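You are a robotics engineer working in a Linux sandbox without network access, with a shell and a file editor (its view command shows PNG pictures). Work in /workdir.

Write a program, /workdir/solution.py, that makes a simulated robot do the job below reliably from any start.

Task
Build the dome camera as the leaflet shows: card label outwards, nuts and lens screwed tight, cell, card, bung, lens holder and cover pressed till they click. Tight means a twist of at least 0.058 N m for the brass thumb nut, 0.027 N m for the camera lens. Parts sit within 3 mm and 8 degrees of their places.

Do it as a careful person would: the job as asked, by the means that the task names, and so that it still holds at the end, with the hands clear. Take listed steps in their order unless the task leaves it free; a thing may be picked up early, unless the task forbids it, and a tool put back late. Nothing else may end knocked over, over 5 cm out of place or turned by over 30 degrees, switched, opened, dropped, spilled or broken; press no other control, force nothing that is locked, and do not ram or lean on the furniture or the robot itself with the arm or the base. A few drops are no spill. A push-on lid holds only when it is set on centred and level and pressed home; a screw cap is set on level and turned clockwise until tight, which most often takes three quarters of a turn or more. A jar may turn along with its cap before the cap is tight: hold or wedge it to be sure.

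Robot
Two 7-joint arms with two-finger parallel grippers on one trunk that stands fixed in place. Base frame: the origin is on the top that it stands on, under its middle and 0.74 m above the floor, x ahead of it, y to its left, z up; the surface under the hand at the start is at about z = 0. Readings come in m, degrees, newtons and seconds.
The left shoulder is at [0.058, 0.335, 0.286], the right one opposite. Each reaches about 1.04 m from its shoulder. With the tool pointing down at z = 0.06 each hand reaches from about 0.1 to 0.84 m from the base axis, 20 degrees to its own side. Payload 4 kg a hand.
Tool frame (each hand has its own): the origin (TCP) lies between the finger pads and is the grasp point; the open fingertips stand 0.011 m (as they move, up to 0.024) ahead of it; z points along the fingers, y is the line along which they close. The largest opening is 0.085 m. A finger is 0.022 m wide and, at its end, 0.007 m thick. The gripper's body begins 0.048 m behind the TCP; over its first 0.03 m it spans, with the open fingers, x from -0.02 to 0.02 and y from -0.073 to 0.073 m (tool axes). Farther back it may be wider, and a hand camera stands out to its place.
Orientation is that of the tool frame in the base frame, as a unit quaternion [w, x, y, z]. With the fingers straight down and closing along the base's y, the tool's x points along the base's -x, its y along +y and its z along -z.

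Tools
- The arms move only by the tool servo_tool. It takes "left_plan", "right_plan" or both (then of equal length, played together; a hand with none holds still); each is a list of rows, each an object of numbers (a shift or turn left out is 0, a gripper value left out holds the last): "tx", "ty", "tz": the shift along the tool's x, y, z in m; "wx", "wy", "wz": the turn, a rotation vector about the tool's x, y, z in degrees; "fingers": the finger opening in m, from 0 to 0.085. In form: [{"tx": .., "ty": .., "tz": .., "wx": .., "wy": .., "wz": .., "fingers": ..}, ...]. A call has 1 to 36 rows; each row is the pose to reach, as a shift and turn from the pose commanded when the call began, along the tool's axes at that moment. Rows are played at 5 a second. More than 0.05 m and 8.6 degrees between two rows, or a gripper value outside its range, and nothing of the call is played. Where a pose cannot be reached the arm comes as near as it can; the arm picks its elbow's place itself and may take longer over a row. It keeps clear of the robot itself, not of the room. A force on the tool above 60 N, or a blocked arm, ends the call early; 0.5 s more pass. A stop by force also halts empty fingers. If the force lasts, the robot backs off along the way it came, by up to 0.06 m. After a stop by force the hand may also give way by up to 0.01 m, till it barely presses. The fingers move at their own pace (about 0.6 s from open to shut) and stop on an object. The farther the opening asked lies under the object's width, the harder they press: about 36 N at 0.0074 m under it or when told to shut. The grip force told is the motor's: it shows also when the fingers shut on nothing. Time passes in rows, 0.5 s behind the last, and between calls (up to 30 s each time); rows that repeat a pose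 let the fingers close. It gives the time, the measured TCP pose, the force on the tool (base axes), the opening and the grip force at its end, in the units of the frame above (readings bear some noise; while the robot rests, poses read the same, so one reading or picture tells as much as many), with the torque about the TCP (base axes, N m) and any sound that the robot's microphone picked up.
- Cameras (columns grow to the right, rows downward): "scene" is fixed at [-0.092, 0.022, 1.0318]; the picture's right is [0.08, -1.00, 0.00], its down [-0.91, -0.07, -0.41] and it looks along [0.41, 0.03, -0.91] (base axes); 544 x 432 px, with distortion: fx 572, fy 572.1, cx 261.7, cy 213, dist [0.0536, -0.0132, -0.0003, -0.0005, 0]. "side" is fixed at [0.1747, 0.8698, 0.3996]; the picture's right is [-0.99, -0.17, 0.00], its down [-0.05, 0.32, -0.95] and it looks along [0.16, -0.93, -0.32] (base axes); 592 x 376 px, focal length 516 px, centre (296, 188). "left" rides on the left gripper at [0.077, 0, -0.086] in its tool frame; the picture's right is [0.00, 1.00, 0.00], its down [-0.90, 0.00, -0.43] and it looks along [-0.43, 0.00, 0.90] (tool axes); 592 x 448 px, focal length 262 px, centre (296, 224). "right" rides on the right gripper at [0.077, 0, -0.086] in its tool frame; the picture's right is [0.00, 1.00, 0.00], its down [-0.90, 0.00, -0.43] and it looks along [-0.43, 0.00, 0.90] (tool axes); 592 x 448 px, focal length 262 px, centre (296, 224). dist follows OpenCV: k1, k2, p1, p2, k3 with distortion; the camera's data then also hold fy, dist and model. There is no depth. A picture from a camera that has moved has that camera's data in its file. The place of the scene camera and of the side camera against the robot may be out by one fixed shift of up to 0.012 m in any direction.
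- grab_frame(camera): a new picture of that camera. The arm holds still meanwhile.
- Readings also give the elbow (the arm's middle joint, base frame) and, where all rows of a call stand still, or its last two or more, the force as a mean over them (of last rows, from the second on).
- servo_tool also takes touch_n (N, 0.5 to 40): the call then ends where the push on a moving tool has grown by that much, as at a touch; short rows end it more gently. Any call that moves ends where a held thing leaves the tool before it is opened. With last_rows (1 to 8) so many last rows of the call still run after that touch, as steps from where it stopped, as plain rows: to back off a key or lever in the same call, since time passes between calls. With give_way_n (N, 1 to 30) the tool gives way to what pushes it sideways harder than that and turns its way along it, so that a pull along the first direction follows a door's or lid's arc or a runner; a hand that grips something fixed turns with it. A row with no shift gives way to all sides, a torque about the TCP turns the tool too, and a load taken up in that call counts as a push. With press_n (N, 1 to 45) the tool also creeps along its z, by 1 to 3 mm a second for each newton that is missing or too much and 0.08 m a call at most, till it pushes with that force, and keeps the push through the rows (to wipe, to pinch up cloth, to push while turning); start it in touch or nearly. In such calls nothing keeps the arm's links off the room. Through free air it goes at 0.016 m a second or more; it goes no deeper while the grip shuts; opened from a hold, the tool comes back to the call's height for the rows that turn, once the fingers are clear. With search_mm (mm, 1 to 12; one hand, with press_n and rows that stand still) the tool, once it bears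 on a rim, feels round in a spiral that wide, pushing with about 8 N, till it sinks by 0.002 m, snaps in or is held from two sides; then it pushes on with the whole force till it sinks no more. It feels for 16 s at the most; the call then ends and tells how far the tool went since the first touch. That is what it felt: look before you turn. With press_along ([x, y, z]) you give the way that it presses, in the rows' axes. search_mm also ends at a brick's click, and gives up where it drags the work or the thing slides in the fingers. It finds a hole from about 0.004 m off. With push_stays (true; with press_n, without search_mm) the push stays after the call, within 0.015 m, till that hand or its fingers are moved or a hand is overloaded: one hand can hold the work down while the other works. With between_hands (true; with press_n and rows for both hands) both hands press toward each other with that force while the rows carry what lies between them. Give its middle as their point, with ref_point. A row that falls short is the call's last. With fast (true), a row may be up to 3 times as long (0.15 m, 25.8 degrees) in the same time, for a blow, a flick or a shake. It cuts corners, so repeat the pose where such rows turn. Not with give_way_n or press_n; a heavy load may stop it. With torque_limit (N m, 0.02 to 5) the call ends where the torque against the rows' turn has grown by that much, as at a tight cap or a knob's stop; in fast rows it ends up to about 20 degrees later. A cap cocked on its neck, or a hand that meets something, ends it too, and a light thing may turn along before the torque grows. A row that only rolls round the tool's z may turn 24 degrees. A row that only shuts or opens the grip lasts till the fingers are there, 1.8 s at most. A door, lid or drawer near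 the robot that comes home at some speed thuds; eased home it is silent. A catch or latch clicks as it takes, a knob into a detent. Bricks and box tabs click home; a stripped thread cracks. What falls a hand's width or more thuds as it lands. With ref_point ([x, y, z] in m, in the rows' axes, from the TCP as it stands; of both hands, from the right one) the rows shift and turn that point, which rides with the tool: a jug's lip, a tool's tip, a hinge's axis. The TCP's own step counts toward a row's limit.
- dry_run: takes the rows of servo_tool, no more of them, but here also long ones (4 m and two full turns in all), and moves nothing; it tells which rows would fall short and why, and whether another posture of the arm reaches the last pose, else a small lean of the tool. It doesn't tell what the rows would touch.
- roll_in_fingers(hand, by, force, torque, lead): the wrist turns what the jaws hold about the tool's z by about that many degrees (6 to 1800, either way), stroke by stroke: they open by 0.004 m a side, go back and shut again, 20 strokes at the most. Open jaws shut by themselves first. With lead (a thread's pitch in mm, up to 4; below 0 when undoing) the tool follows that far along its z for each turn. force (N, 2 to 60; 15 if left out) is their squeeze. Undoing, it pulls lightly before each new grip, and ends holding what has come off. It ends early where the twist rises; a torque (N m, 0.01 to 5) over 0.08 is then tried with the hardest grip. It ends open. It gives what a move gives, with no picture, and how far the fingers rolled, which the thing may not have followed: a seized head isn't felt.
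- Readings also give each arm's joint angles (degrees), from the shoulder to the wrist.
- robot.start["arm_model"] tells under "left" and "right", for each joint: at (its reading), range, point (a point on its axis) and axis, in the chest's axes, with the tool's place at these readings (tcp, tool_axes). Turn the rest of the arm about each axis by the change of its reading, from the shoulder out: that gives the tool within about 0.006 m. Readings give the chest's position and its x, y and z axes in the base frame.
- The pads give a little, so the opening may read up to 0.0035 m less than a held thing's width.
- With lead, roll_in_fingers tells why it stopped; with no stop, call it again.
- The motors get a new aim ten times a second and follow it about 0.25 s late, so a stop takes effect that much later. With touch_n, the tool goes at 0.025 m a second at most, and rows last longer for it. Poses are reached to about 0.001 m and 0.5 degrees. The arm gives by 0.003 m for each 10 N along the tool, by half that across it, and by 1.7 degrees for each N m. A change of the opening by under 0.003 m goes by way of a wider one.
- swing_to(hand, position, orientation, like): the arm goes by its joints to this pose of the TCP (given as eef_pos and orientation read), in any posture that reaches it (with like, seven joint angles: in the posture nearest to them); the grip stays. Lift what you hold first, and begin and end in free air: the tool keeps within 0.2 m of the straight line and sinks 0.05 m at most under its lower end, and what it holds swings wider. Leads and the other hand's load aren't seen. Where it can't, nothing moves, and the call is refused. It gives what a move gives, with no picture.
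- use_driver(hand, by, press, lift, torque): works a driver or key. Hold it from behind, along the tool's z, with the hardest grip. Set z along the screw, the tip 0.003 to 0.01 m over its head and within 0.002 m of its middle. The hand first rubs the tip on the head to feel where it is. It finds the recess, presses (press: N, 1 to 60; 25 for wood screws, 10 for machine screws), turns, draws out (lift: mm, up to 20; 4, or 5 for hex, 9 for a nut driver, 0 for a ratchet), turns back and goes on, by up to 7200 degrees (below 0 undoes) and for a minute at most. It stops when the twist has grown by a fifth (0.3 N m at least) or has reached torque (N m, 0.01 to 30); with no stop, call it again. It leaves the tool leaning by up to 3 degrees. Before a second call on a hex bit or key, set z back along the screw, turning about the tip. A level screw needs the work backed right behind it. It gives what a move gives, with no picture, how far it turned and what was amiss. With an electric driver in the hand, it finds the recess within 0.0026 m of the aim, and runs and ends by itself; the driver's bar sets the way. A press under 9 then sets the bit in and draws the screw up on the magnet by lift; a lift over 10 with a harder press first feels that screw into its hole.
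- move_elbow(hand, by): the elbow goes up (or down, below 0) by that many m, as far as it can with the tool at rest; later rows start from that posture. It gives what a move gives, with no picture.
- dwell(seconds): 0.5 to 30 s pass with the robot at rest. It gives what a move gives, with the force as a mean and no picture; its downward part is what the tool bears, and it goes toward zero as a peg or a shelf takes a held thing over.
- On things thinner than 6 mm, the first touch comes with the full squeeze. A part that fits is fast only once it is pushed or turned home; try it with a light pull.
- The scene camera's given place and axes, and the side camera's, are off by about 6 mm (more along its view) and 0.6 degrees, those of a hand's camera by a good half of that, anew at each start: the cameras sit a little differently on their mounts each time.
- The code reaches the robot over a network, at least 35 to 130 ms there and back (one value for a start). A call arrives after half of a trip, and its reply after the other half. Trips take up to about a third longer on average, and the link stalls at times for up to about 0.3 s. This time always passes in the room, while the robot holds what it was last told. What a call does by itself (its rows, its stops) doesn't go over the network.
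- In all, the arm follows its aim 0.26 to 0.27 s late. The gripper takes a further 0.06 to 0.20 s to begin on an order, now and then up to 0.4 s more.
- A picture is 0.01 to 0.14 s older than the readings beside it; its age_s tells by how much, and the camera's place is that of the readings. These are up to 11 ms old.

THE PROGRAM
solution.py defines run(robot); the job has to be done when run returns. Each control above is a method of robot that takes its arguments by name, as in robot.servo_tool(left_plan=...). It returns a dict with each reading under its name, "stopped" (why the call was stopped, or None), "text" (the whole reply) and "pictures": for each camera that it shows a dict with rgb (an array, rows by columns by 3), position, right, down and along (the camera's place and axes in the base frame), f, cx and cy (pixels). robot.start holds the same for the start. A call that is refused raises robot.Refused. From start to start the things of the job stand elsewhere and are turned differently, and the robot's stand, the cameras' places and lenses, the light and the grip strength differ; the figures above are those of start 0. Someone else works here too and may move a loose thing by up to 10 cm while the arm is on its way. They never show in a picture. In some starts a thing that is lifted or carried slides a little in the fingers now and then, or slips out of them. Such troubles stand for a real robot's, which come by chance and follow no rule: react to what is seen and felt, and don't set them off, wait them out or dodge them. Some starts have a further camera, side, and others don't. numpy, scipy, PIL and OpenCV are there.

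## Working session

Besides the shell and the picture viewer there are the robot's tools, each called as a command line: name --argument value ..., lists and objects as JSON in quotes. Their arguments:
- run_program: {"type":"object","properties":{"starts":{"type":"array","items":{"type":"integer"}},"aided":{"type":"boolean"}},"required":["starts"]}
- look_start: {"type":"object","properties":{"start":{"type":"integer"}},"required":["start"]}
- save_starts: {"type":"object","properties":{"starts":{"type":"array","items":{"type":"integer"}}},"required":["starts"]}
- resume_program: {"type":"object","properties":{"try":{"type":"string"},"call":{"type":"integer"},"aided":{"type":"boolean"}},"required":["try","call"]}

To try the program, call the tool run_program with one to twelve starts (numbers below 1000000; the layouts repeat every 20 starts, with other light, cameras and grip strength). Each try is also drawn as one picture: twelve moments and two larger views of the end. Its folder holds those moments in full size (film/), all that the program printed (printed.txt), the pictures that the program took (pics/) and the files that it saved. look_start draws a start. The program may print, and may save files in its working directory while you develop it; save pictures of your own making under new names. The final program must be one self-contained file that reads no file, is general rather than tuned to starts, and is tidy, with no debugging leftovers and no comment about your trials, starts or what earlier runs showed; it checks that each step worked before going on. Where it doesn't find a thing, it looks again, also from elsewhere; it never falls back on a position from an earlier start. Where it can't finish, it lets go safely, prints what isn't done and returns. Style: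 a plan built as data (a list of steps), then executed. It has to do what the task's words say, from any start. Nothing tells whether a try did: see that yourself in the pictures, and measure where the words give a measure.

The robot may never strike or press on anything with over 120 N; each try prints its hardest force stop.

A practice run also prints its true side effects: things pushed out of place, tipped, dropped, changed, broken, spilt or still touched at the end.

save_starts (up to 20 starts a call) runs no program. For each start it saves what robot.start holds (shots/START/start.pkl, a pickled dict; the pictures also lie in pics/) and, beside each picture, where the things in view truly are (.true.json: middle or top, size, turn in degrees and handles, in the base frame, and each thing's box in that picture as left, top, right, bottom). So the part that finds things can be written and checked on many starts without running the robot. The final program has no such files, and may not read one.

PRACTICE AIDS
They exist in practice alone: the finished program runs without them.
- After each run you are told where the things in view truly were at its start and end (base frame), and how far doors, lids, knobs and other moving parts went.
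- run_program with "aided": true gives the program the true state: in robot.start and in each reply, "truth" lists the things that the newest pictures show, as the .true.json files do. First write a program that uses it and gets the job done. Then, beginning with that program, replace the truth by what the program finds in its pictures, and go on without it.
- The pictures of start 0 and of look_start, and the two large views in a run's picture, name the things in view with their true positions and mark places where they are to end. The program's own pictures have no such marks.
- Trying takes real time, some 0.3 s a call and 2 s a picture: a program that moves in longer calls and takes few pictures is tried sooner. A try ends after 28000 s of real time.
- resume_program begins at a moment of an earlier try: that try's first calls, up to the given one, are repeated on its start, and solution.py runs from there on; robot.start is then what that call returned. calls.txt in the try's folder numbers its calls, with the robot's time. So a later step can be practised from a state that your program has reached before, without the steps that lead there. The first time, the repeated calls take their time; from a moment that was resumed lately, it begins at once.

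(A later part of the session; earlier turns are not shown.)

```bash
cd /workdir; ls; wc -l src/*.py dev/*.py; cat build; cat src/a_geometry.py src/b_arm.py
```

```text
__pycache__
build
dev
lg
pics
runs
shots
solution.py
src
src_old1
start0
tru.py
v
   143 src/a_geometry.py
   293 src/b_arm.py
   123 src/c_kit.py
   259 src/d_vision.py
   112 src/e_bench.py
   189 src/f_find.py
    16 dev/cv0.py
    22 dev/ds.py
    18 dev/e1.py
    36 dev/e2.py
    35 dev/e3.py
    48 dev/e4.py
   114 dev/e5.py
    14 dev/e6.py
    23 dev/f1.py
    51 dev/fit0.py
    16 dev/g1.py
    12 dev/g2.py
    81 dev/lib0.py
    14 dev/mont.py
    35 dev/rec.py
    14 dev/t1.py
    26 dev/t2.py
    11 dev/t3.py
    15 dev/t4.py
    10 dev/t5.py
    14 dev/t6.py
    28 dev/t7.py
    18 dev/tab.py
    28 dev/vx.py
  1818 total
#!/bin/bash
# usage: build [dev files...]
cd /workdir; cat src/*.py "$@" > solution.py; python -m py_compile solution.py && wc -l solution.py
"""Builds the dome camera with two arms, guided by the hand cameras and by touch.

Lengths are in metres and angles in degrees; tables of sizes are written in millimetres.
"""
from contextlib import suppress
from dataclasses import dataclass, field, replace
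from functools import cached_property, lru_cache
from itertools import product

import cv2
import numpy as np
from scipy.optimize import least_squares
from scipy.spatial.transform import Rotation

MM = 0.001
X, Y, Z = np.eye(3)


class Trouble(Exception):
    """A move, a look or a fit did not work out."""


# ---------------------------------------------------------------- geometry

def mm(*values):
    return np.array(values, float) * MM


def unit(vector):
    return vector / np.maximum(np.linalg.norm(vector, axis=-1, keepdims=True), 1e-12)


def wrap(angle, period=360):
    return (angle + period / 2) % period - period / 2


def turn(rotvec):
    return cv2.Rodrigues(np.radians(np.asarray(rotvec, float)))[0]


def rotvec_of(matrix):
    return Rotation.from_matrix(matrix).as_rotvec(degrees=True)


def heading(vector):
    return np.degrees(np.arctan2(vector[1], vector[0]))


def angle_between(first, second):
    return np.degrees(np.arccos(np.clip(unit(first) @ unit(second), -1, 1)))


def flat_distance(first, second):
    return np.linalg.norm((first - second)[..., :2], axis=-1)


def tool_axes(yaw, lean=0):
    """Fingers down. At yaw 0 the camera is on the robot's side; a lean above 0 lowers the camera."""
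    return turn(Z * yaw) @ turn(-Y * lean) @ np.diag([-1.0, 1.0, -1.0])


@dataclass
class Pose:
    at: np.ndarray
    axes: np.ndarray = field(default_factory=lambda: np.eye(3))

    def __matmul__(self, other):
        return Pose(self.place(other.at), self.axes @ other.axes)

    def place(self, points):
        return points @ self.axes.T + self.at

    def local(self, points):
        return (points - self.at) @ self.axes

    def inverse(self):
        return Pose(-self.at @ self.axes, self.axes.T)

    def shifted(self, shift):
        return Pose(self.at + shift, self.axes)

    def backed(self, distance):
        return self.shifted(-self.axes[:, 2] * distance)

    @property
    def yaw(self):
        return heading(self.axes[:, 1]) - 90

    @property
    def tilt(self):
        return angle_between(self.axes[:, 2], Z)


@dataclass
class Solid:
    """A box or a cylinder about its pose, given by half sizes. A cylinder may have a bore."""
    pose: Pose
    half: np.ndarray
    round: bool = False
    paint: str = ""
    bore: float = 0.0

    def distance(self, points):
        offset = np.abs(self.pose.local(points))
        over = offset - self.half
        if self.round:
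            radius = np.hypot(offset[:, 0], offset[:, 1])
            over = np.c_[np.maximum(radius - self.half[0], self.bore - radius if self.bore else -1), over[:, 2]]
        return np.linalg.norm(np.maximum(over, 0), axis=1) + np.minimum(over.max(axis=1), 0)

    @cached_property
    def bounds(self):
        reach = np.abs(self.pose.axes) @ self.half
        return self.pose.at - reach, self.pose.at + reach

    def moved(self, pose):
        return replace(self, pose=pose @ self.pose)

    def corners(self):
        around = circle(12)[:, :2] if self.round else product((-1, 1), (-1, 1))
        return self.pose.place(np.array([(x, y, z) for x, y in around for z in (-1, 1)]) * self.half)


def circle(count):
    angles = np.arange(count) * 2 * np.pi / count
    return np.c_[np.cos(angles), np.sin(angles), np.zeros(count)]


def block(xs, ys, zs, paint=""):
    ends = np.sort(mm(xs, ys, zs))
    return Solid(Pose(ends.mean(axis=1)), np.ptp(ends, axis=1) / 2, False, paint)


def post(x, y, radius, zs, paint="", bore=0):
    return Solid(Pose(mm(x, y, np.mean(zs))), mm(radius, radius, np.ptp(zs) / 2), True, paint, bore * MM)


def clearance(solids, points, radii=0.0, below=0.012):
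    """The least gap, up to 0.012 m, between balls about the points and the solids that aren't that far below them all."""
    low = points.min(axis=0) - np.max(radii) - [0.012, 0.012, below]
    high = points.max(axis=0) + np.max(radii) + 0.012
    near = [solid for solid in solids if np.all(solid.bounds[0] < high) and np.all(solid.bounds[1] > low)]
    return min([0.012] + [(solid.distance(points) - radii).min() for solid in near])

# ---------------------------------------------------------------- the arms

WIDE = 0.085
EXITS = ((0.125, 0), (0.18, 0), (0.18, 0.08), (0.24, 0.16))
TABLE_MIDDLE = np.array([0.33, 0, 0])
PARK_Z = 0.52
ROW_KEYS = ("tx", "ty", "tz", "wx", "wy", "wz")
TRUNK = [post(0, 0, 55, (0, 110)), block((-90, 80), (-32, 32), (70, 110)), block((-250, 25), (-25, 25), (100, 900))]


def tip_reach(opening):
    """How far the fingertips stand ahead of the TCP."""
    return np.sqrt(0.0575 ** 2 - (opening / 2 - 0.0055) ** 2) - 0.033


def hand_blocks(opening):
    """The pads, their backs, the linkage, the body and the cameras, in the tool frame."""
    gap, tip = opening / 2 / MM, tip_reach(opening) / MM
    finger = [((-11, 11), (gap, gap + 7), (tip - 38, tip)), ((-8, 8), (gap + 7, gap + 13.5), (tip - 38, tip - 6)),
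              ((-16, 16), (gap + 1, gap + 30), (tip - 56, tip - 38)),
              ((-20, 20), (gap, max(gap + 31, 67)), (-95, tip - 56))]
    blocks = [block(xs, np.multiply(ys, side), zs) for xs, ys, zs in finger for side in (1, -1)]
    return blocks + [block((-20, 20), (-42, 42), (-80, -48)), block((-39, 39), (-42, 42), (-150, -90)),
                     block((-56, -20), (-16, 16), (-122, -77)), block((62, 91), (-16, 16), (-120, -80)),
                     block((40, 102), (-16, 16), (-120, -100)), block((30, 90), (-46, 46), (-190, -130))]


@lru_cache(maxsize=None)
def _hand_points(opening_mm):
    points = []
    for index, solid in enumerate(hand_blocks(opening_mm * MM)):
        counts = np.ceil(solid.half * 2 / (0.004 if index < 4 else 0.012)).astype(int) + 1
        grid = np.array(list(product(*(np.linspace(-1, 1, n) for n in counts))))
        points.append(solid.pose.place(grid[np.abs(grid).max(axis=1) == 1] * solid.half))
    return np.vstack(points)


def hand_points(opening):
    return _hand_points(round(opening / MM))


def between(start, goal, pivot=None, long_way=False):
    """Poses from start to goal, a row apart: straight, or on an arc about the pivot."""
    spin = wrap(goal.yaw - start.yaw)
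    if long_way:
        spin -= np.copysign(360, spin)
    rest = rotvec_of((turn(Z * spin) @ start.axes).T @ goal.axes)
    pivot, sweep = (start.at, 0) if pivot is None else (pivot, wrap(heading(goal.at - pivot) - heading(start.at - pivot)))
    first, last = start.at - pivot, turn(-Z * sweep) @ (goal.at - pivot)
    arc = np.radians(sweep) * max(np.hypot(*first[:2]), np.hypot(*last[:2]))
    count = int(max(np.hypot(np.linalg.norm(last - first), arc) / 0.044, np.hypot(spin, np.linalg.norm(rest)) / 7.8)) + 1
    return [Pose(pivot + turn(Z * sweep * s) @ (first + (last - first) * s), turn(Z * spin * s) @ start.axes @ turn(rest * s))
            for s in np.linspace(0, 1, count + 1)[1:]]


def leg(start, goal):
    return between(start, goal) if np.linalg.norm(goal.at - start.at) > 0.002 else []


def exits(pose):
    """Poses to travel by above this one: ever higher, and ever nearer to the middle of the table."""
    inward = unit((TABLE_MIDDLE - pose.at) * [1, 1, 0])
    return [pose.shifted(Z * max(0, level - pose.at[2]) + inward * way) for level, way in EXITS]


class Link:
    """The line to the robot; it keeps the newest readings and the sounds heard."""

    def __init__(self, robot):
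        self.robot = robot
        self.reading, self.sounds = robot.start, []

    def call(self, control, **arguments):
        try:
            reply = getattr(self.robot, control)(**arguments)
        except self.robot.Refused as refusal:
            raise Trouble(f"{control} was refused: {refusal}") from refusal
        if "left_eef_pos" in reply:
            self.reading = reply
        self.sounds += str(reply.get("heard") or "").replace(",", " ").split()
        return reply


class Arm:
    """One arm: its readings, its kinematics and its moves."""

    def __init__(self, link, name, obstacles):
        self.link, self.name, self.obstacles = link, name, obstacles
        self.side = 1 if name == "left" else -1
        self.other, self.splay, self.aim, self.load = None, 0, self.pose, None
        start = link.robot.start
        model, chest = start["arm_model"][name], Pose(np.array(start["chest position"]), np.array(start["chest axes"]).T)
        self.zero, self.limits = np.array(model["at"]), np.array(model["range"])
        self.pivots, self.hinges = chest.place(np.array(model["point"])), unit(np.array(model["axis"]) @ chest.axes.T)
        self.tool = chest @ Pose(np.array(model["tcp"]), turn(rotvec_of(np.array(model["tool_axes"]).T)))
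        self.shoulder = np.r_[self.pivots[0][:2], self.pivots[1][2]]

    def read(self, what):
        return np.array(self.link.reading[f"{self.name}_{what}"], float)

    @property
    def pose(self):
        return Pose(self.read("eef_pos"), Rotation.from_quat(np.roll(self.read("orientation"), -1)).as_matrix())

    @property
    def joints(self):
        return self.read("joint angles")

    @property
    def opening(self):
        return float(self.read("opening"))

    def forward(self, joints):
        """The tool's pose, and each joint's place and axis."""
        axes, at, pivots, hinges = np.eye(3), np.zeros(3), [], []
        for pivot, hinge, angle in zip(self.pivots, self.hinges, joints - self.zero):
            pivots.append(axes @ pivot + at)
            hinges.append(axes @ hinge)
            axes = axes @ turn(hinge * angle)
            at = pivots[-1] - axes @ pivot
        return Pose(at, axes) @ self.tool, np.array(pivots), np.array(hinges)

    def solve(self, goal, joints, held=None):
        """The nearest joint angles that reach the goal, as the servo finds them, or None."""
        for _ in range(30):
            tool, pivots, hinges = self.forward(joints)
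            error = np.r_[goal.at - tool.at, cv2.Rodrigues(goal.axes @ tool.axes.T)[0].ravel()]
            if np.abs(error).max() < 5e-4:
                return joints
            jacobian = np.vstack([np.cross(hinges, tool.at - pivots).T, hinges.T])
            if held is not None:
                jacobian[:, held] = 0
            step = jacobian.T @ np.linalg.solve(jacobian @ jacobian.T + 1e-5 * np.eye(6), error)
            joints = joints + np.degrees(step) * min(1, 0.5 / np.abs(step).max())
        return None

    def slack(self, joints):
        return np.minimum(joints - self.limits[:, 0], self.limits[:, 1] - joints)

    def balls(self, joints):
        """The links, from the foot to the wrist, as a chain of balls."""
        tool, pivots, _ = self.forward(joints)
        chain = [(pivots[0] - Z * 0.11, pivots[1], 0.05), (pivots[1], pivots[3], 0.058), (pivots[3], pivots[5], 0.052),
                 (pivots[5], tool.backed(0.13).at, 0.048)]
        return (np.vstack([np.linspace(a, b, 12) for a, b, _ in chain]), np.repeat([r for _, _, r in chain], 12))

    def body(self, joints=None):
        """This arm as an obstacle for the other."""
        joints = self.joints if joints is None else joints
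        return ([Solid(Pose(centre), np.full(3, radius), True) for centre, radius in zip(*self.balls(joints))][::2]
                + [solid.moved(self.forward(joints)[0]) for solid in hand_blocks(WIDE)])

    def shape(self, opening):
        """Points on the hand and on what it holds, in the tool frame."""
        load = [self.load.pose.place(self.load.kind.corners)] if self.load else []
        return np.vstack([hand_points(opening)[::3]] + load)

    def fits(self, joints, solids, shape, room=0.004):
        """Whether this posture is off the joints' stops and clear of the solids and of the arm's own foot."""
        if joints is None or self.slack(joints).min() < 2.5:
            return False
        centres, radii = self.balls(joints)
        foot = [post(*self.shoulder[:2] / MM, 52, (0, 340))]
        return (clearance(solids, centres[14:], radii[14:]) > room and clearance(foot, centres[36:], radii[36:]) > room
                and clearance(solids + foot, self.forward(joints)[0].place(shape)) > room)

    def follow(self, joints, path, solids=(), shape=np.zeros((1, 3))):
        """The posture in which the servo would end this path, or None if it would not get through."""
        for pose in path:
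            joints = self.solve(pose, joints)
            if not self.fits(joints, list(solids), shape):
                return None
        return joints

    def postures(self, goal):
        """Postures that reach the goal, the one with the elbow straight above the arm first."""
        azimuth = heading(goal.backed(0.31).at - self.shoulder)
        roll = -self.side * wrap(goal.yaw - azimuth - 180)
        for swivel in (0, 30, -30, 60, -60):
            joints = self.solve(goal, np.array([-self.side * azimuth + 0.7 * swivel, 25, swivel, 100, 0, 60, roll]), held=2)
            if joints is not None:
                yield wrap(joints)

    def servo(self, path, fingers=None, **options):
        """One call through these poses. Its rows count from the pose last commanded, the aim."""
        back, rows = self.aim.inverse(), []
        for pose in path:
            step = back @ pose
            rows.append(dict(zip(ROW_KEYS, np.r_[step.at, rotvec_of(step.axes)].tolist())))
            if fingers is not None:
                rows[-1]["fingers"] = float(fingers)
        reply = self.link.call("servo_tool", **{f"{self.name}_plan": rows}, **options)
        astray = np.linalg.norm(self.pose.at - path[-1].at) > 0.005
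        self.aim = self.pose if reply["stopped"] or astray or "press_n" in options else path[-1]
        return reply

    def play(self, path, fingers=None):
        """Through these poses in free air."""
        while path:
            turns = [np.linalg.norm(rotvec_of(self.aim.axes.T @ pose.axes)) for pose in path[:36]]
            count = next((i for i, angle in enumerate(turns) if angle > 160), len(turns))
            reply = self.servo(path[:count], fingers)
            if reply["stopped"] or np.linalg.norm(self.pose.at - path[count - 1].at) > 0.008:
                raise Trouble(f"the {self.name} arm did not get through: {reply['stopped'] or 'it fell short'}")
            path = path[count:]

    def move(self, goal, fingers=None):
        self.play(between(self.aim, goal), fingers)

    def settle(self, goal, within=0.0006):
        """Goes to a pose in free air and corrects it till it reads right."""
        self.move(goal)
        for _ in range(3):
            error = self.pose.inverse() @ goal
            tilt = rotvec_of(error.axes)
            if np.hypot(*error.at[:2]) < within and abs(error.at[2]) < 2 * within and np.abs(tilt).max() < 0.7:
                break
            self.move(self.aim @ Pose(0.7 * error.at, turn(0.7 * tilt * (np.abs(tilt) > 0.4))))
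        self.aim = goal

    def rest(self, seconds=0.5):
        return self.link.call("dwell", seconds=seconds)

    def grip(self, opening):
        return self.servo([self.aim] * 2, opening)

    def posture_for(self, goal, solids, shape, onward=()):
        """A posture at the goal from which the onward path can be followed, or None."""
        return next((joints for joints in self.postures(goal) if self.slack(joints).min() > 5
                     and self.fits(joints, solids, shape) and self.follow(joints, onward) is not None), None)

    def servo_path(self, goal, solids, shape, onward):
        """A path up, across and down to the goal that leaves a good posture for going onward, or None."""
        pairs = sorted(product(enumerate(exits(self.aim)), enumerate(exits(goal))), key=lambda pair: pair[0][0] + pair[1][0])
        for ((rank, top), (other_rank, over)), long_way in product(pairs, (False, True)):
            if (rank == 0) == (other_rank == 0):
                path = leg(self.aim, top) + between(top, over, self.shoulder, long_way) + leg(over, goal)
                joints = self.follow(self.joints, path, solids, shape)
                if joints is not None and abs(joints[2]) < 75 and self.follow(joints, onward) is not None:
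                    return path
        return None

    def swing_path(self, goal, solids, shape, onward):
        """A path up, the postures to swing through by the joints, and the last of these poses; or None."""
        parked = next(self.postures(self.parking(0)))
        for over, top in product(exits(goal)[1:], exits(self.aim)[1:]):
            first = self.follow(self.joints, leg(self.aim, top), solids, shape)
            last = self.posture_for(over, solids, shape, leg(over, goal) + list(onward))
            if first is None or last is None or self.follow(last, leg(over, goal), solids, shape) is None:
                continue
            for stops in ([last], [np.r_[parked[:6], first[6]], last], [parked, last]):
                passed = [joints for a, b in zip([first] + stops, stops) for joints in np.linspace(a, b, 16)[1:]]
                if all(self.fits(joints, solids, shape) for joints in passed):
                    return leg(self.aim, top), stops
        return None

    def swing(self, joints):
        pose = self.forward(joints)[0]
        reply = self.link.call("swing_to", hand=self.name, position=pose.at.tolist(), like=joints.tolist(),
                               orientation=np.roll(Rotation.from_matrix(pose.axes).as_quat(), 1).tolist())
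        self.rest()
        self.aim = self.pose
        if reply["stopped"]:
            raise Trouble(f"the {self.name} arm was stopped: {reply['stopped']}")

    def travel(self, goal, fingers=None, onward=()):
        """Goes to a pose in free air, over everything that stands on the table."""
        solids, shape = self.obstacles() + self.other.body(), self.shape(max(fingers or 0, self.opening))
        path = self.servo_path(goal, solids, shape, onward)
        if path is None:
            way = self.swing_path(goal, solids, shape, onward)
            if way is None:
                raise Trouble(f"the {self.name} arm has no clear way to its goal")
            self.play(way[0], fingers)
            for joints in way[1]:
                self.swing(joints)
            path = between(self.aim, goal)
        self.play(path, fingers)

    def parking(self, roll):
        """A pose high up and out to the side, with the wrist rolled by that much."""
        azimuth = self.side * self.splay
        return Pose(self.shoulder * [1, 1, 0] + turn(Z * azimuth) @ [0.28, 0, PARK_Z], tool_axes(azimuth + 180 - self.side * roll))

    def parked_body(self):
        return self.body(next(self.postures(self.parking(0))))

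    def park(self):
        """Goes out of the other arm's way."""
        goal = self.parking(np.clip(self.joints[6], -140, 140))
        if np.linalg.norm(self.pose.at - goal.at) > 0.03:
            self.travel(goal)
```

```bash
cd /workdir; cat src/c_kit.py src/d_vision.py
```

```text
# ---------------------------------------------------------------- the kit

MAT_Z = 0.008
STUDS = ((-20, -20), (-20, 20), (21, 0))

# Each paint's log brightness against the mat and its log red and log blue over green, then their spreads.
PAINTS = {
    "white": ((0.30, 0.03, -0.06), (0.35, 0.06, 0.08)),
    "metal": ((0.00, 0.04, -0.04), (0.55, 0.09, 0.13)),
    "grey": ((-0.25, -0.01, 0.05), (0.28, 0.05, 0.06)),
    "slate": ((-0.47, -0.01, 0.04), (0.28, 0.06, 0.07)),
    "black": ((-0.80, 0.00, 0.02), (0.42, 0.10, 0.10)),
    "glass": ((-0.55, -0.08, 0.30), (0.45, 0.10, 0.16)),
    "purple": ((0.00, 0.24, 0.46), (0.40, 0.11, 0.17)),
    "orange": ((0.30, 0.56, -0.50), (0.35, 0.11, 0.25)),
    "brass": ((0.00, 0.20, -0.75), (0.50, 0.11, 0.27)),
    "yellow": ((0.15, 0.16, -0.70), (0.45, 0.10, 0.25)),
    "red": ((-0.05, 0.90, -0.04), (0.35, 0.32, 0.12)),
    "blue": ((0.00, -0.18, 0.42), (0.40, 0.14, 0.20)),
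    "green": ((-0.10, -0.45, -0.35), (0.40, 0.22, 0.20)),
}


def trace(piece):
    """Points on a piece's edges with the edges' directions; the piece lies left of its top edges."""
    points, ways = [], []
    if piece.round:
        for radius, sense in [(piece.half[0], 1)] + [(piece.bore, -1)] * (piece.bore > 0):
            spokes = circle(int(np.clip(radius / MM * 3, 10, 60)))
            points += [spokes * radius + Z * end * piece.half[2] for end in (1, -1)]
            ways += [np.cross(Z, spokes) * sense] * 2
    else:
        for way, side, up in ((X, Y, Z), (Y, -X, Z), (Z, X, Y)):
            count = int(min(np.abs(piece.half @ way) / MM * 0.8, 12))
            steps = (np.arange(count)[:, None] + 0.5) / max(count, 1) * 2 - 1
            for across, end in product((1, -1), (1, -1)):
                points.append((steps * way + across * side + end * up) * piece.half)
                ways.append(np.tile(-across * way, (count, 1)))
    return piece.pose.place(np.vstack(points)), np.vstack(ways) @ piece.pose.axes.T


def coat(piece):
    """Points spread over a piece's faces, with their normals."""
    if piece.round:
        count = int(np.clip(piece.half[0] / MM * 1.6, 6, 30))
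        radii = [(piece.half[0] + piece.bore) / 2] if piece.bore else [piece.half[0] * 0.3, piece.half[0] * 0.7]
        faces = [(circle(count) * radius + Z * end * piece.half[2], Z * end) for radius in radii for end in (1, -1)]
        levels = [level for level in (-0.55, 0, 0.55) if piece.half[2] > (0.004 if level else 0.002)]
        faces += [(circle(count) * piece.half[0] + Z * level * piece.half[2], circle(count)) for level in levels]
    else:
        grid = np.array(list(product((-0.6, 0, 0.6), (-0.6, 0, 0.6), (1,))))
        faces = [(np.roll(grid * [1, 1, end], axis, 1) * piece.half, np.roll(Z * end, axis))
                 for axis in range(3) for end in (1, -1) if np.roll(piece.half, -axis)[:2].min() > 0.001]
    return (piece.pose.place(np.vstack([points for points, _ in faces] + [np.empty((0, 3))])),
            np.vstack([np.broadcast_to(normal, points.shape) for points, normal in faces] + [np.empty((0, 3))]))


class Kind:
    """A kind of part: its pieces about the middle of its foot, and how many the kit holds.

    The bulk has no edges that a picture shows. The look repeats after a turn by the period; 0 means round.
    """

    def __init__(self, name, pieces, count=1, period=0, bulk=()):
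        self.name, self.pieces, self.count, self.period, self.bulk = name, pieces, count, period, list(bulk)
        self.corners = np.vstack([piece.corners() for piece in pieces + self.bulk])
        self.height, self.radius = self.corners[:, 2].max(), np.abs(self.corners[:, :2]).max()
        traces, coats = [trace(piece) for piece in pieces], [coat(piece) for piece in pieces]
        self.edges, self.ways = (np.vstack(column) for column in zip(*traces))
        self.bright = np.concatenate([(points[:, 2] > piece.corners()[:, 2].max() - 1e-6) & (piece.paint == "white")
                                      for piece, (points, _) in zip(pieces, traces)])
        self.skin, self.normals = (np.vstack(column) for column in zip(*coats))
        self.paints = np.repeat([PAINTS[piece.paint] for piece in pieces], [len(points) for points, _ in coats], axis=0)


@dataclass(eq=False)
class Part:
    kind: Kind
    pose: Pose
    score: float = 0.0
    checked: bool = False

    @property
    def middle(self):
        return self.pose.place(Z * self.kind.height / 2)

    def solids(self):
        return [piece.moved(self.pose) for piece in self.kind.pieces + self.kind.bulk]


def board(paint, *fittings):
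    return [block((-28, 28), (-28, 28), (0, 1.6), paint), *fittings] + [post(x, y, 2.5, (1.6, 1.61), "black") for x, y in STUDS]


BASE = Kind("base", [post(0, 0, 62.2, (14, 22.5), "white", 60.2), post(6, -45.3, 9.7, (14, 24), "black", 7.6),
                     post(6, 45.3, 9.1, (14, 23.5), "white", 7.1), post(45.2, -22, 10, (14, 23.5), "white", 6.2),
                     block((-49.5, -43.7), (-14.4, 14.4), (14, 29), "metal")]
            + [post(x, y, 4.4, (14, 20.5), "white") for x, y in STUDS] + [post(x, y, 1.9, (20.5, 43), "metal") for x, y in STUDS],
            period=360)
CELL = Kind("cell", [post(0, 0, 7, (0, 25), "purple"), post(0, 0, 5.5, (25, 25.3), "metal")])
CAPSULE = Kind("capsule", [post(0, 0, 6.5, (0, 24), "orange")])
BUNG = Kind("bung", [post(0, 0, 5.6, (0, 9), "grey"), post(0, 0, 9.3, (9, 19), "grey")])
CARD = Kind("card", [block((-1.05, 1.05), (-12, 12), (0, 32), "blue"), block((-1.15, -1.05), (-9, 9), (14, 29), "white")],
            period=360)
BLUE_BOARD = Kind("blue board", board("blue", block((-7, 7), (-9, 9), (1.6, 11), "yellow"),
                                      block((-23, -17), (-6, 6), (1.6, 2.6), "slate")), period=360)
SPACER = Kind("spacer", [post(0, 0, 6, (0, 12), "white", 2.3)], 3)
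GREEN_BOARD = Kind("green board", board("green", block((-25, -20), (-8, 8), (1.6, 4.6), "white"),
                                        *(block(xs, ys, (1.6, 5.6), "black") for edge in ((10.5, 12), (-12, -10.5))
                                          for xs, ys in ((edge, (-12, 12)), ((-12, 12), edge)))), period=360)
NUT = Kind("nut", [post(0, 0, 6.75, (0, 10), "brass", 2.2)], 3)
HOLDER = Kind("lens holder", [block((-10, 10), (-10, 10), (0, 10), "black"), post(0, 0, 8.6, (10, 20), "black", 6.3)],
              period=90)
RING = Kind("lamp ring", [post(0, 0, 25, (0, 5), "red", 9.5)])
LENS = Kind("lens", [post(0, 0, 5.8, (0, 7), "black"), post(0, 0, 9.9, (7, 20.5), "black"),
                     post(0, 0, 8.6, (20.5, 21), "metal", 7), post(0, 0, 7, (20.5, 20.9), "glass")])
COLLAR = Kind("collar", [post(0, 0, 15.5, (0, 18), "slate", 11)])
COVER = Kind("cover", [post(0, 0, 66, (0, 29), "white"), post(0, 0, 27.5, (47, 48), "slate")],
             bulk=[post(0, 0, 60, (29, 40)), post(0, 0, 44, (40, 46)), post(0, 0, 27.5, (46, 90))])
SCATTERED = (CELL, CAPSULE, BUNG, SPACER, NUT, HOLDER, LENS, COLLAR)
KIT = SCATTERED + (CARD, BLUE_BOARD, GREEN_BOARD, RING, COVER)


# ---------------------------------------------------------------- seeing

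SIGHT = 0.33
RAY_STEPS = np.r_[0.2, 0.6:6:0.9, 7:40:2.5] * MM


def unhidden(pieces, points, eye):
    """Which of the points the eye sees past the pieces."""
    rays = (points[:, None] + unit(eye - points)[:, None] * RAY_STEPS[:, None]).reshape(-1, 3)
    inside = np.any([piece.distance(rays) < -0.00005 for piece in pieces], axis=0)
    return ~inside.reshape(-1, len(RAY_STEPS)).any(axis=1)


def outline(kind, eye, covering=()):
    """The edges that an eye in the part's frame sees: points, directions, and which have a bright face to their left."""
    points, ways = [kind.edges], [kind.ways]
    for piece in kind.pieces:
        count = int(piece.half[2] / MM * 0.8)
        toward = (eye - piece.pose.at) * [1, 1, 0]
        if piece.round and count and np.linalg.norm(toward) > 1.5 * piece.half[0]:
            angle = np.degrees(np.arccos(piece.half[0] / np.linalg.norm(toward)))
            levels = ((np.arange(count)[:, None] + 0.5) / count * 2 - 1) * Z * piece.half[2]
            points += [piece.pose.at + turn(Z * side * angle) @ unit(toward) * piece.half[0] + levels for side in (1, -1)]
            ways += [np.tile(Z, (count, 1))] * 2
    points, ways = np.vstack(points), np.vstack(ways)
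    seen = unhidden(kind.pieces + list(covering), points, eye)
    return points[seen], ways[seen], np.r_[kind.bright, np.zeros(len(points) - len(kind.bright), bool)][seen]


def lookup(image, pixels, smooth=cv2.INTER_LINEAR):
    return cv2.remap(image, np.ascontiguousarray(pixels, np.float32), None, smooth, borderMode=cv2.BORDER_CONSTANT)


class Camera:
    """What is learnt about a hand camera: how it sits on its mount, and its colour cast."""

    def __init__(self):
        self.offset = Pose(np.zeros(3))
        self.cast = None


class View:
    """One picture, with the solids that hide some of it."""

    def __init__(self, picture, camera, hiding):
        self.camera, self.focus = camera, picture["f"]
        self.centre = np.array([picture["cx"], picture["cy"]]) - 0.5
        self.mount = Pose(np.array(picture["position"]), np.array([picture[key] for key in ("right", "down", "along")]).T)
        rgb = picture["rgb"].astype(np.float32)
        self.free = np.zeros(rgb.shape[:2], np.float32)
        self.free[3:-3, 3:-3] = 1
        for solid in hiding:
            self.hide(solid)
        self.tones = cv2.GaussianBlur(np.sqrt(rgb + 8), (0, 0), 0.7)
        self.grain = self.edge_field()
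        self.colours = self.colour_field(cv2.GaussianBlur(rgb, (0, 0), 0.7))

    @property
    def pose(self):
        return self.mount @ self.camera.offset

    def pixels(self, local):
        return local[..., :2] / np.maximum(local[..., 2:], 0.005) * self.focus + self.centre

    def project(self, points):
        return self.pixels(self.pose.local(points))

    def hide(self, solid):
        corners = self.pose.local(solid.corners())
        points = np.linspace(corners[:, None], corners[None], 6).reshape(-1, 3)
        pixels = self.pixels(points[points[:, 2] > 0.012])
        if len(pixels):
            cv2.fillConvexPoly(self.free, cv2.convexHull(pixels.round().astype(np.int32)), 0)

    def edge_field(self):
        """The edges' directions as doubled angles, of length near 1 where an edge is clear."""
        across, down = (cv2.Sobel(self.tones, -1, *order, ksize=3, scale=0.125) for order in ((1, 0), (0, 1)))
        xx, yy, xy = ((a * b).mean(axis=2) for a, b in ((across, across), (down, down), (across, down)))
        return np.dstack([yy - xx, -2 * xy]) / (xx + yy + 0.15 ** 2)[..., None]

    def colour_field(self, rgb):
        """Colours as in PAINTS. The mat is grey, and the table is about as blue as the mat."""
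        if self.camera.cast is None:
            seen = rgb[self.free > 0]
            plain = seen[(np.ptp(seen, axis=1) < 0.3 * seen[:, 1]) & (seen[:, 1] > np.median(seen[:, 1]))]
            self.camera.cast = np.median(plain / plain[:, 1:2], axis=0)
        logs = np.log(rgb / self.camera.cast + 8)
        blue = np.clip(rgb[::2, ::2, 2] / self.camera.cast[2], 0, 255).astype(np.uint8)
        known = self.free[::2, ::2]
        filling = cv2.GaussianBlur(blue * known, (0, 0), 8) / (cv2.GaussianBlur(known, (0, 0), 8) + 1e-6)
        light = cv2.medianBlur(np.where(known > 0, blue, filling).astype(np.uint8), 45)
        light = np.log(cv2.resize(light, rgb.shape[1::-1]) + np.float32(8))
        return np.dstack([logs.max(axis=2) - light, logs[..., 0] - logs[..., 1], logs[..., 2] - logs[..., 1]])

    def shows(self, points):
        local = self.pose.local(points)
        return (lookup(self.free, self.pixels(local)[None])[0] > 0.99) & (np.linalg.norm(local, axis=1) < SIGHT)

    def blobs(self, scale, height):
        """Where things stand out from their ground, taken to be at that height. The scale is 1 for small parts."""
        tones = cv2.resize(np.clip(self.tones * 15, 0, 255).astype(np.uint8), None, fx=1 / scale, fy=1 / scale)
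        odd = np.linalg.norm(tones.astype(np.float32) - cv2.medianBlur(tones, 51), axis=2) / 15
        odd = cv2.GaussianBlur(np.log1p(odd) * cv2.resize(self.free, odd.shape[::-1]), (0, 0), 4)
        pixels = np.argwhere((odd == cv2.dilate(odd, np.ones((17, 17)))) & (odd > 0.6))[:, ::-1] * scale
        rays = unit(np.c_[(pixels - self.centre) / self.focus, np.ones(len(pixels))] @ self.pose.axes.T)
        ranges = (height - self.pose.at[2]) / np.minimum(rays[:, 2], -1e-3)
        return (self.pose.at + rays * ranges[:, None])[ranges < SIGHT]

    def directions(self, points, ways):
        return unit(self.project(points + ways * 1e-4) - self.project(points))

    def match(self, part, shifts, covering=()):
        """For each shift of the part: how well its edges and its colours fit, and how much of it is in the picture."""
        kind, back = part.kind, part.pose.inverse()
        eye, covering = back.place(self.pose.at), [solid.moved(back) for solid in covering]
        points, ways, _ = outline(kind, eye, covering)
        facing = np.flatnonzero(np.sum(unit(eye - kind.skin) * kind.normals, axis=1) > 0.25)
        facing = facing[unhidden(kind.pieces + covering, kind.skin[facing], eye)]
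        if not len(points) or not len(facing):
            return np.zeros((3, len(shifts)))
        points, ways = part.pose.place(points), ways @ part.pose.axes.T
        x, y = self.directions(points, ways).T
        pixels = self.project(points + shifts[:, None])
        free = lookup(self.free, pixels)
        edges = np.sum(lookup(self.grain, pixels) * np.c_[x * x - y * y, 2 * x * y], axis=2)
        pixels = self.project(part.pose.place(kind.skin[facing]) + shifts[:, None])
        shade = np.outer(0.6 * (np.clip(kind.normals[facing] @ part.pose.axes[2], 0, 1) - 1), X)
        misfit = np.sum(((lookup(self.colours, pixels) - kind.paints[facing, 0] - shade) / kind.paints[facing, 1]) ** 2, axis=2)
        shown = lookup(self.free, pixels)
        return np.array([(edges * free).sum(axis=1) / (free.sum(axis=1) + 1),
                         (shown / (1 + (misfit / 4) ** 2)).sum(axis=1) / (shown.sum(axis=1) + 1), free.mean(axis=1)])

    def find_edges(self, part, reach, covering=()):
        """The part's edge points, each with the picture's nearest edge across it: normal, place along it and weight."""
        back = part.pose.inverse()
        local, ways, bright = outline(part.kind, back.place(self.pose.at), [solid.moved(back) for solid in covering])
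        points = part.pose.place(local)
        pixels = self.project(points)
        normals = self.directions(points, ways @ part.pose.axes.T) @ np.array([[0, -1], [1, 0]])
        steps = np.arange(-reach - 1, reach + 1.01, 0.25)
        tones = lookup(self.tones, pixels[:, None] + steps[:, None] * normals[:, None], cv2.INTER_CUBIC)
        rise, steps = tones[:, 4:] - tones[:, :-4], steps[2:-2]
        strength = np.where((bright & (part.pose.tilt < 40))[:, None], rise.mean(axis=2), np.sqrt((rise ** 2).mean(axis=2)))
        before, here, after = strength[:, :-2], strength[:, 1:-1], strength[:, 2:]
        peaks = np.where((here >= before) & (here >= after), np.maximum(here, 0), 0)
        best = np.arange(len(points)), (np.sqrt(peaks) * np.exp(-0.5 * (steps[1:-1] / reach) ** 2)).argmax(axis=1)
        finer = np.clip(0.5 * (before - after) / np.minimum(before - 2 * here + after, -1e-6), -0.5, 0.5)
        found = np.sum(pixels * normals, axis=1) + steps[1:-1][best[1]] + 0.25 * finer[best]
        return local, normals, found, np.clip(peaks[best] / 0.4, 0, 1) * (lookup(self.free, pixels[None])[0] > 0.99)


def nudged(part, change, axes=np.eye(3)):
    """The part shifted (mm) and turned about its middle, both in the given axes."""
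    spin = turn(axes @ change[3:])
    return Part(part.kind, Pose(part.middle + axes @ change[:3] * MM + spin @ (part.pose.at - part.middle), spin @ part.pose.axes))


def align(views, part, spread, axes=np.eye(3), reaches=(3, 2, 1.5), covering=(), camera=None):
    """Moves the part, by about the spread at most, till its outline lies on the pictures' edges.

    If a camera is given, its place on its mount is fitted as well.
    """
    spread = np.r_[spread, [3, 3, 3, 0.4, 0.4, 0.4] if camera else []]
    loose = spread > 0
    first = camera.offset if camera else None

    def attempt(values):
        change = np.zeros(len(spread))
        change[loose] = values * spread[loose]
        if camera:
            camera.offset = first @ Pose(change[6:9] * MM, turn(change[9:]))
        return nudged(part, change[:6], axes)

    def misses(values, found):
        pose = attempt(values).pose
        return np.concatenate([(np.sum(view.project(pose.place(points)) * normals, axis=1) - places) * weights
                               for view, (points, normals, places, weights) in zip(views, found)] + [0.3 * values])

    values = np.zeros(loose.sum())
    for reach in reaches:
        found = [view.find_edges(attempt(values), reach, covering) for view in views]
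        values = least_squares(misses, values, args=(found,), loss="cauchy", f_scale=reach / 3, max_nfev=8, xtol=1e-3).x
    return attempt(values)


def rate(views, part, shifts=np.zeros((1, 3)), covering=()):
    """How well the part, at each shift, agrees with the views that show it: from 0 to 1."""
    edges, colours, shown = np.stack([view.match(part, shifts, covering) for view in views], axis=1)
    weights = np.clip(shown * 2 - 0.7, 0, 1)
    return (np.maximum(edges, 0) * colours * weights).sum(axis=0) / np.maximum(weights.sum(axis=0), 0.7)


def rated(views, part, covering=()):
    return Part(part.kind, part.pose, rate(views, part, covering=covering)[0])


def spots(reach, step):
    steps = np.arange(-round(reach / step), round(reach / step) + 1) * step
    return np.array(list(product(steps, steps, [0])))


def best_shift(views, part, shifts, covering=()):
    scores = rate(views, part, shifts, covering)
    return Part(part.kind, part.pose.shifted(shifts[scores.argmax()]), scores.max())


def stances(kind, odd):
    """The ways in which a part may rest: upright, or else upside down, leaning or lying."""
    spins = [turn(Z * yaw) for yaw in range(0, kind.period or 1, 15)]
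    if not odd:
        return spins
    return ([spin @ turn(X * 180) for spin in spins]
            + [turn(Z * yaw) @ turn(Y * 25) @ turn(-Z * yaw) @ spin for yaw in range(0, 360, 45) for spin in spins[::2]]
            + [turn(Z * yaw) @ turn(Y * 90) for yaw in range(0, 360, 15)])


def resting(kind, axes, point, floor):
    """The part with its middle over the point and its lowest corner on the floor."""
    foot = point - axes[:, 2] * kind.height / 2
    return Part(kind, Pose(np.r_[foot[:2], floor - (kind.corners @ axes[2]).min()], axes))


def fit(views, guesses, reach):
    """The guess that agrees best with the views, once it is shifted by up to the reach and trimmed."""
    rough = sorted((best_shift(views, guess, spots(reach, 0.0017)) for guess in guesses), key=lambda part: -part.score)
    trimmed = [align(views, part, (1.5, 1.5, 0, 0, 0, 6 * bool(part.kind.period or part.pose.tilt > 5)), reaches=(2.5, 1.5))
               for part in rough[:3] if part.score > 0.6 * rough[0].score > 0.04]
    return max([rated(views, part) for part in trimmed] + rough[:1], key=lambda part: part.score)


def find_base(views):
    """The base, wherever it stands in front of the robot."""
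    tiles = product(np.arange(0.2, 0.45, 0.1), np.arange(-0.3, 0.35, 0.1))
    base = max((best_shift(views, Part(BASE, Pose(np.array([x, y, 0]))), spots(0.05, 0.0025)) for x, y in tiles),
               key=lambda part: part.score)
    return best_shift(views, base, spots(0.003, 0.001))


def calibrate(views, camera, base):
    """Fits the camera's place on its mount together with the base's pose."""
    trials = []
    for depth in np.arange(-12, 13, 3) * MM:
        camera.offset = Pose(Z * depth)
        seen = [best_shift([view], base, spots(0.012, 0.0012)) for view in views]
        trials.append((sum(part.score for part in seen), depth, [view.project(part.middle) for view, part in zip(views, seen)]))
    _, depth, pixels = max(trials, key=lambda trial: trial[0])

    def misses(values):
        camera.offset = Pose(np.r_[values[:2] * MM, depth])
        return np.ravel([view.project(base.middle + mm(*values[2:], 0)) - pixel for view, pixel in zip(views, pixels)])

    values = least_squares(misses, np.zeros(4), loss="soft_l1").x
    camera.offset, base = Pose(np.r_[values[:2] * MM, depth]), nudged(base, np.r_[values[2:], 0, 0, 0, 0])
    for spread, reaches in (((1, 1, 0, 0, 0, 0), (3, 3, 2)), ((1, 1, 0, 0, 0, 0.3), (2, 1.5, 1.5))):
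        base = align(views, base, spread, reaches=reaches, camera=camera)
    base.score = rate(views, base)[0]
    return base
```

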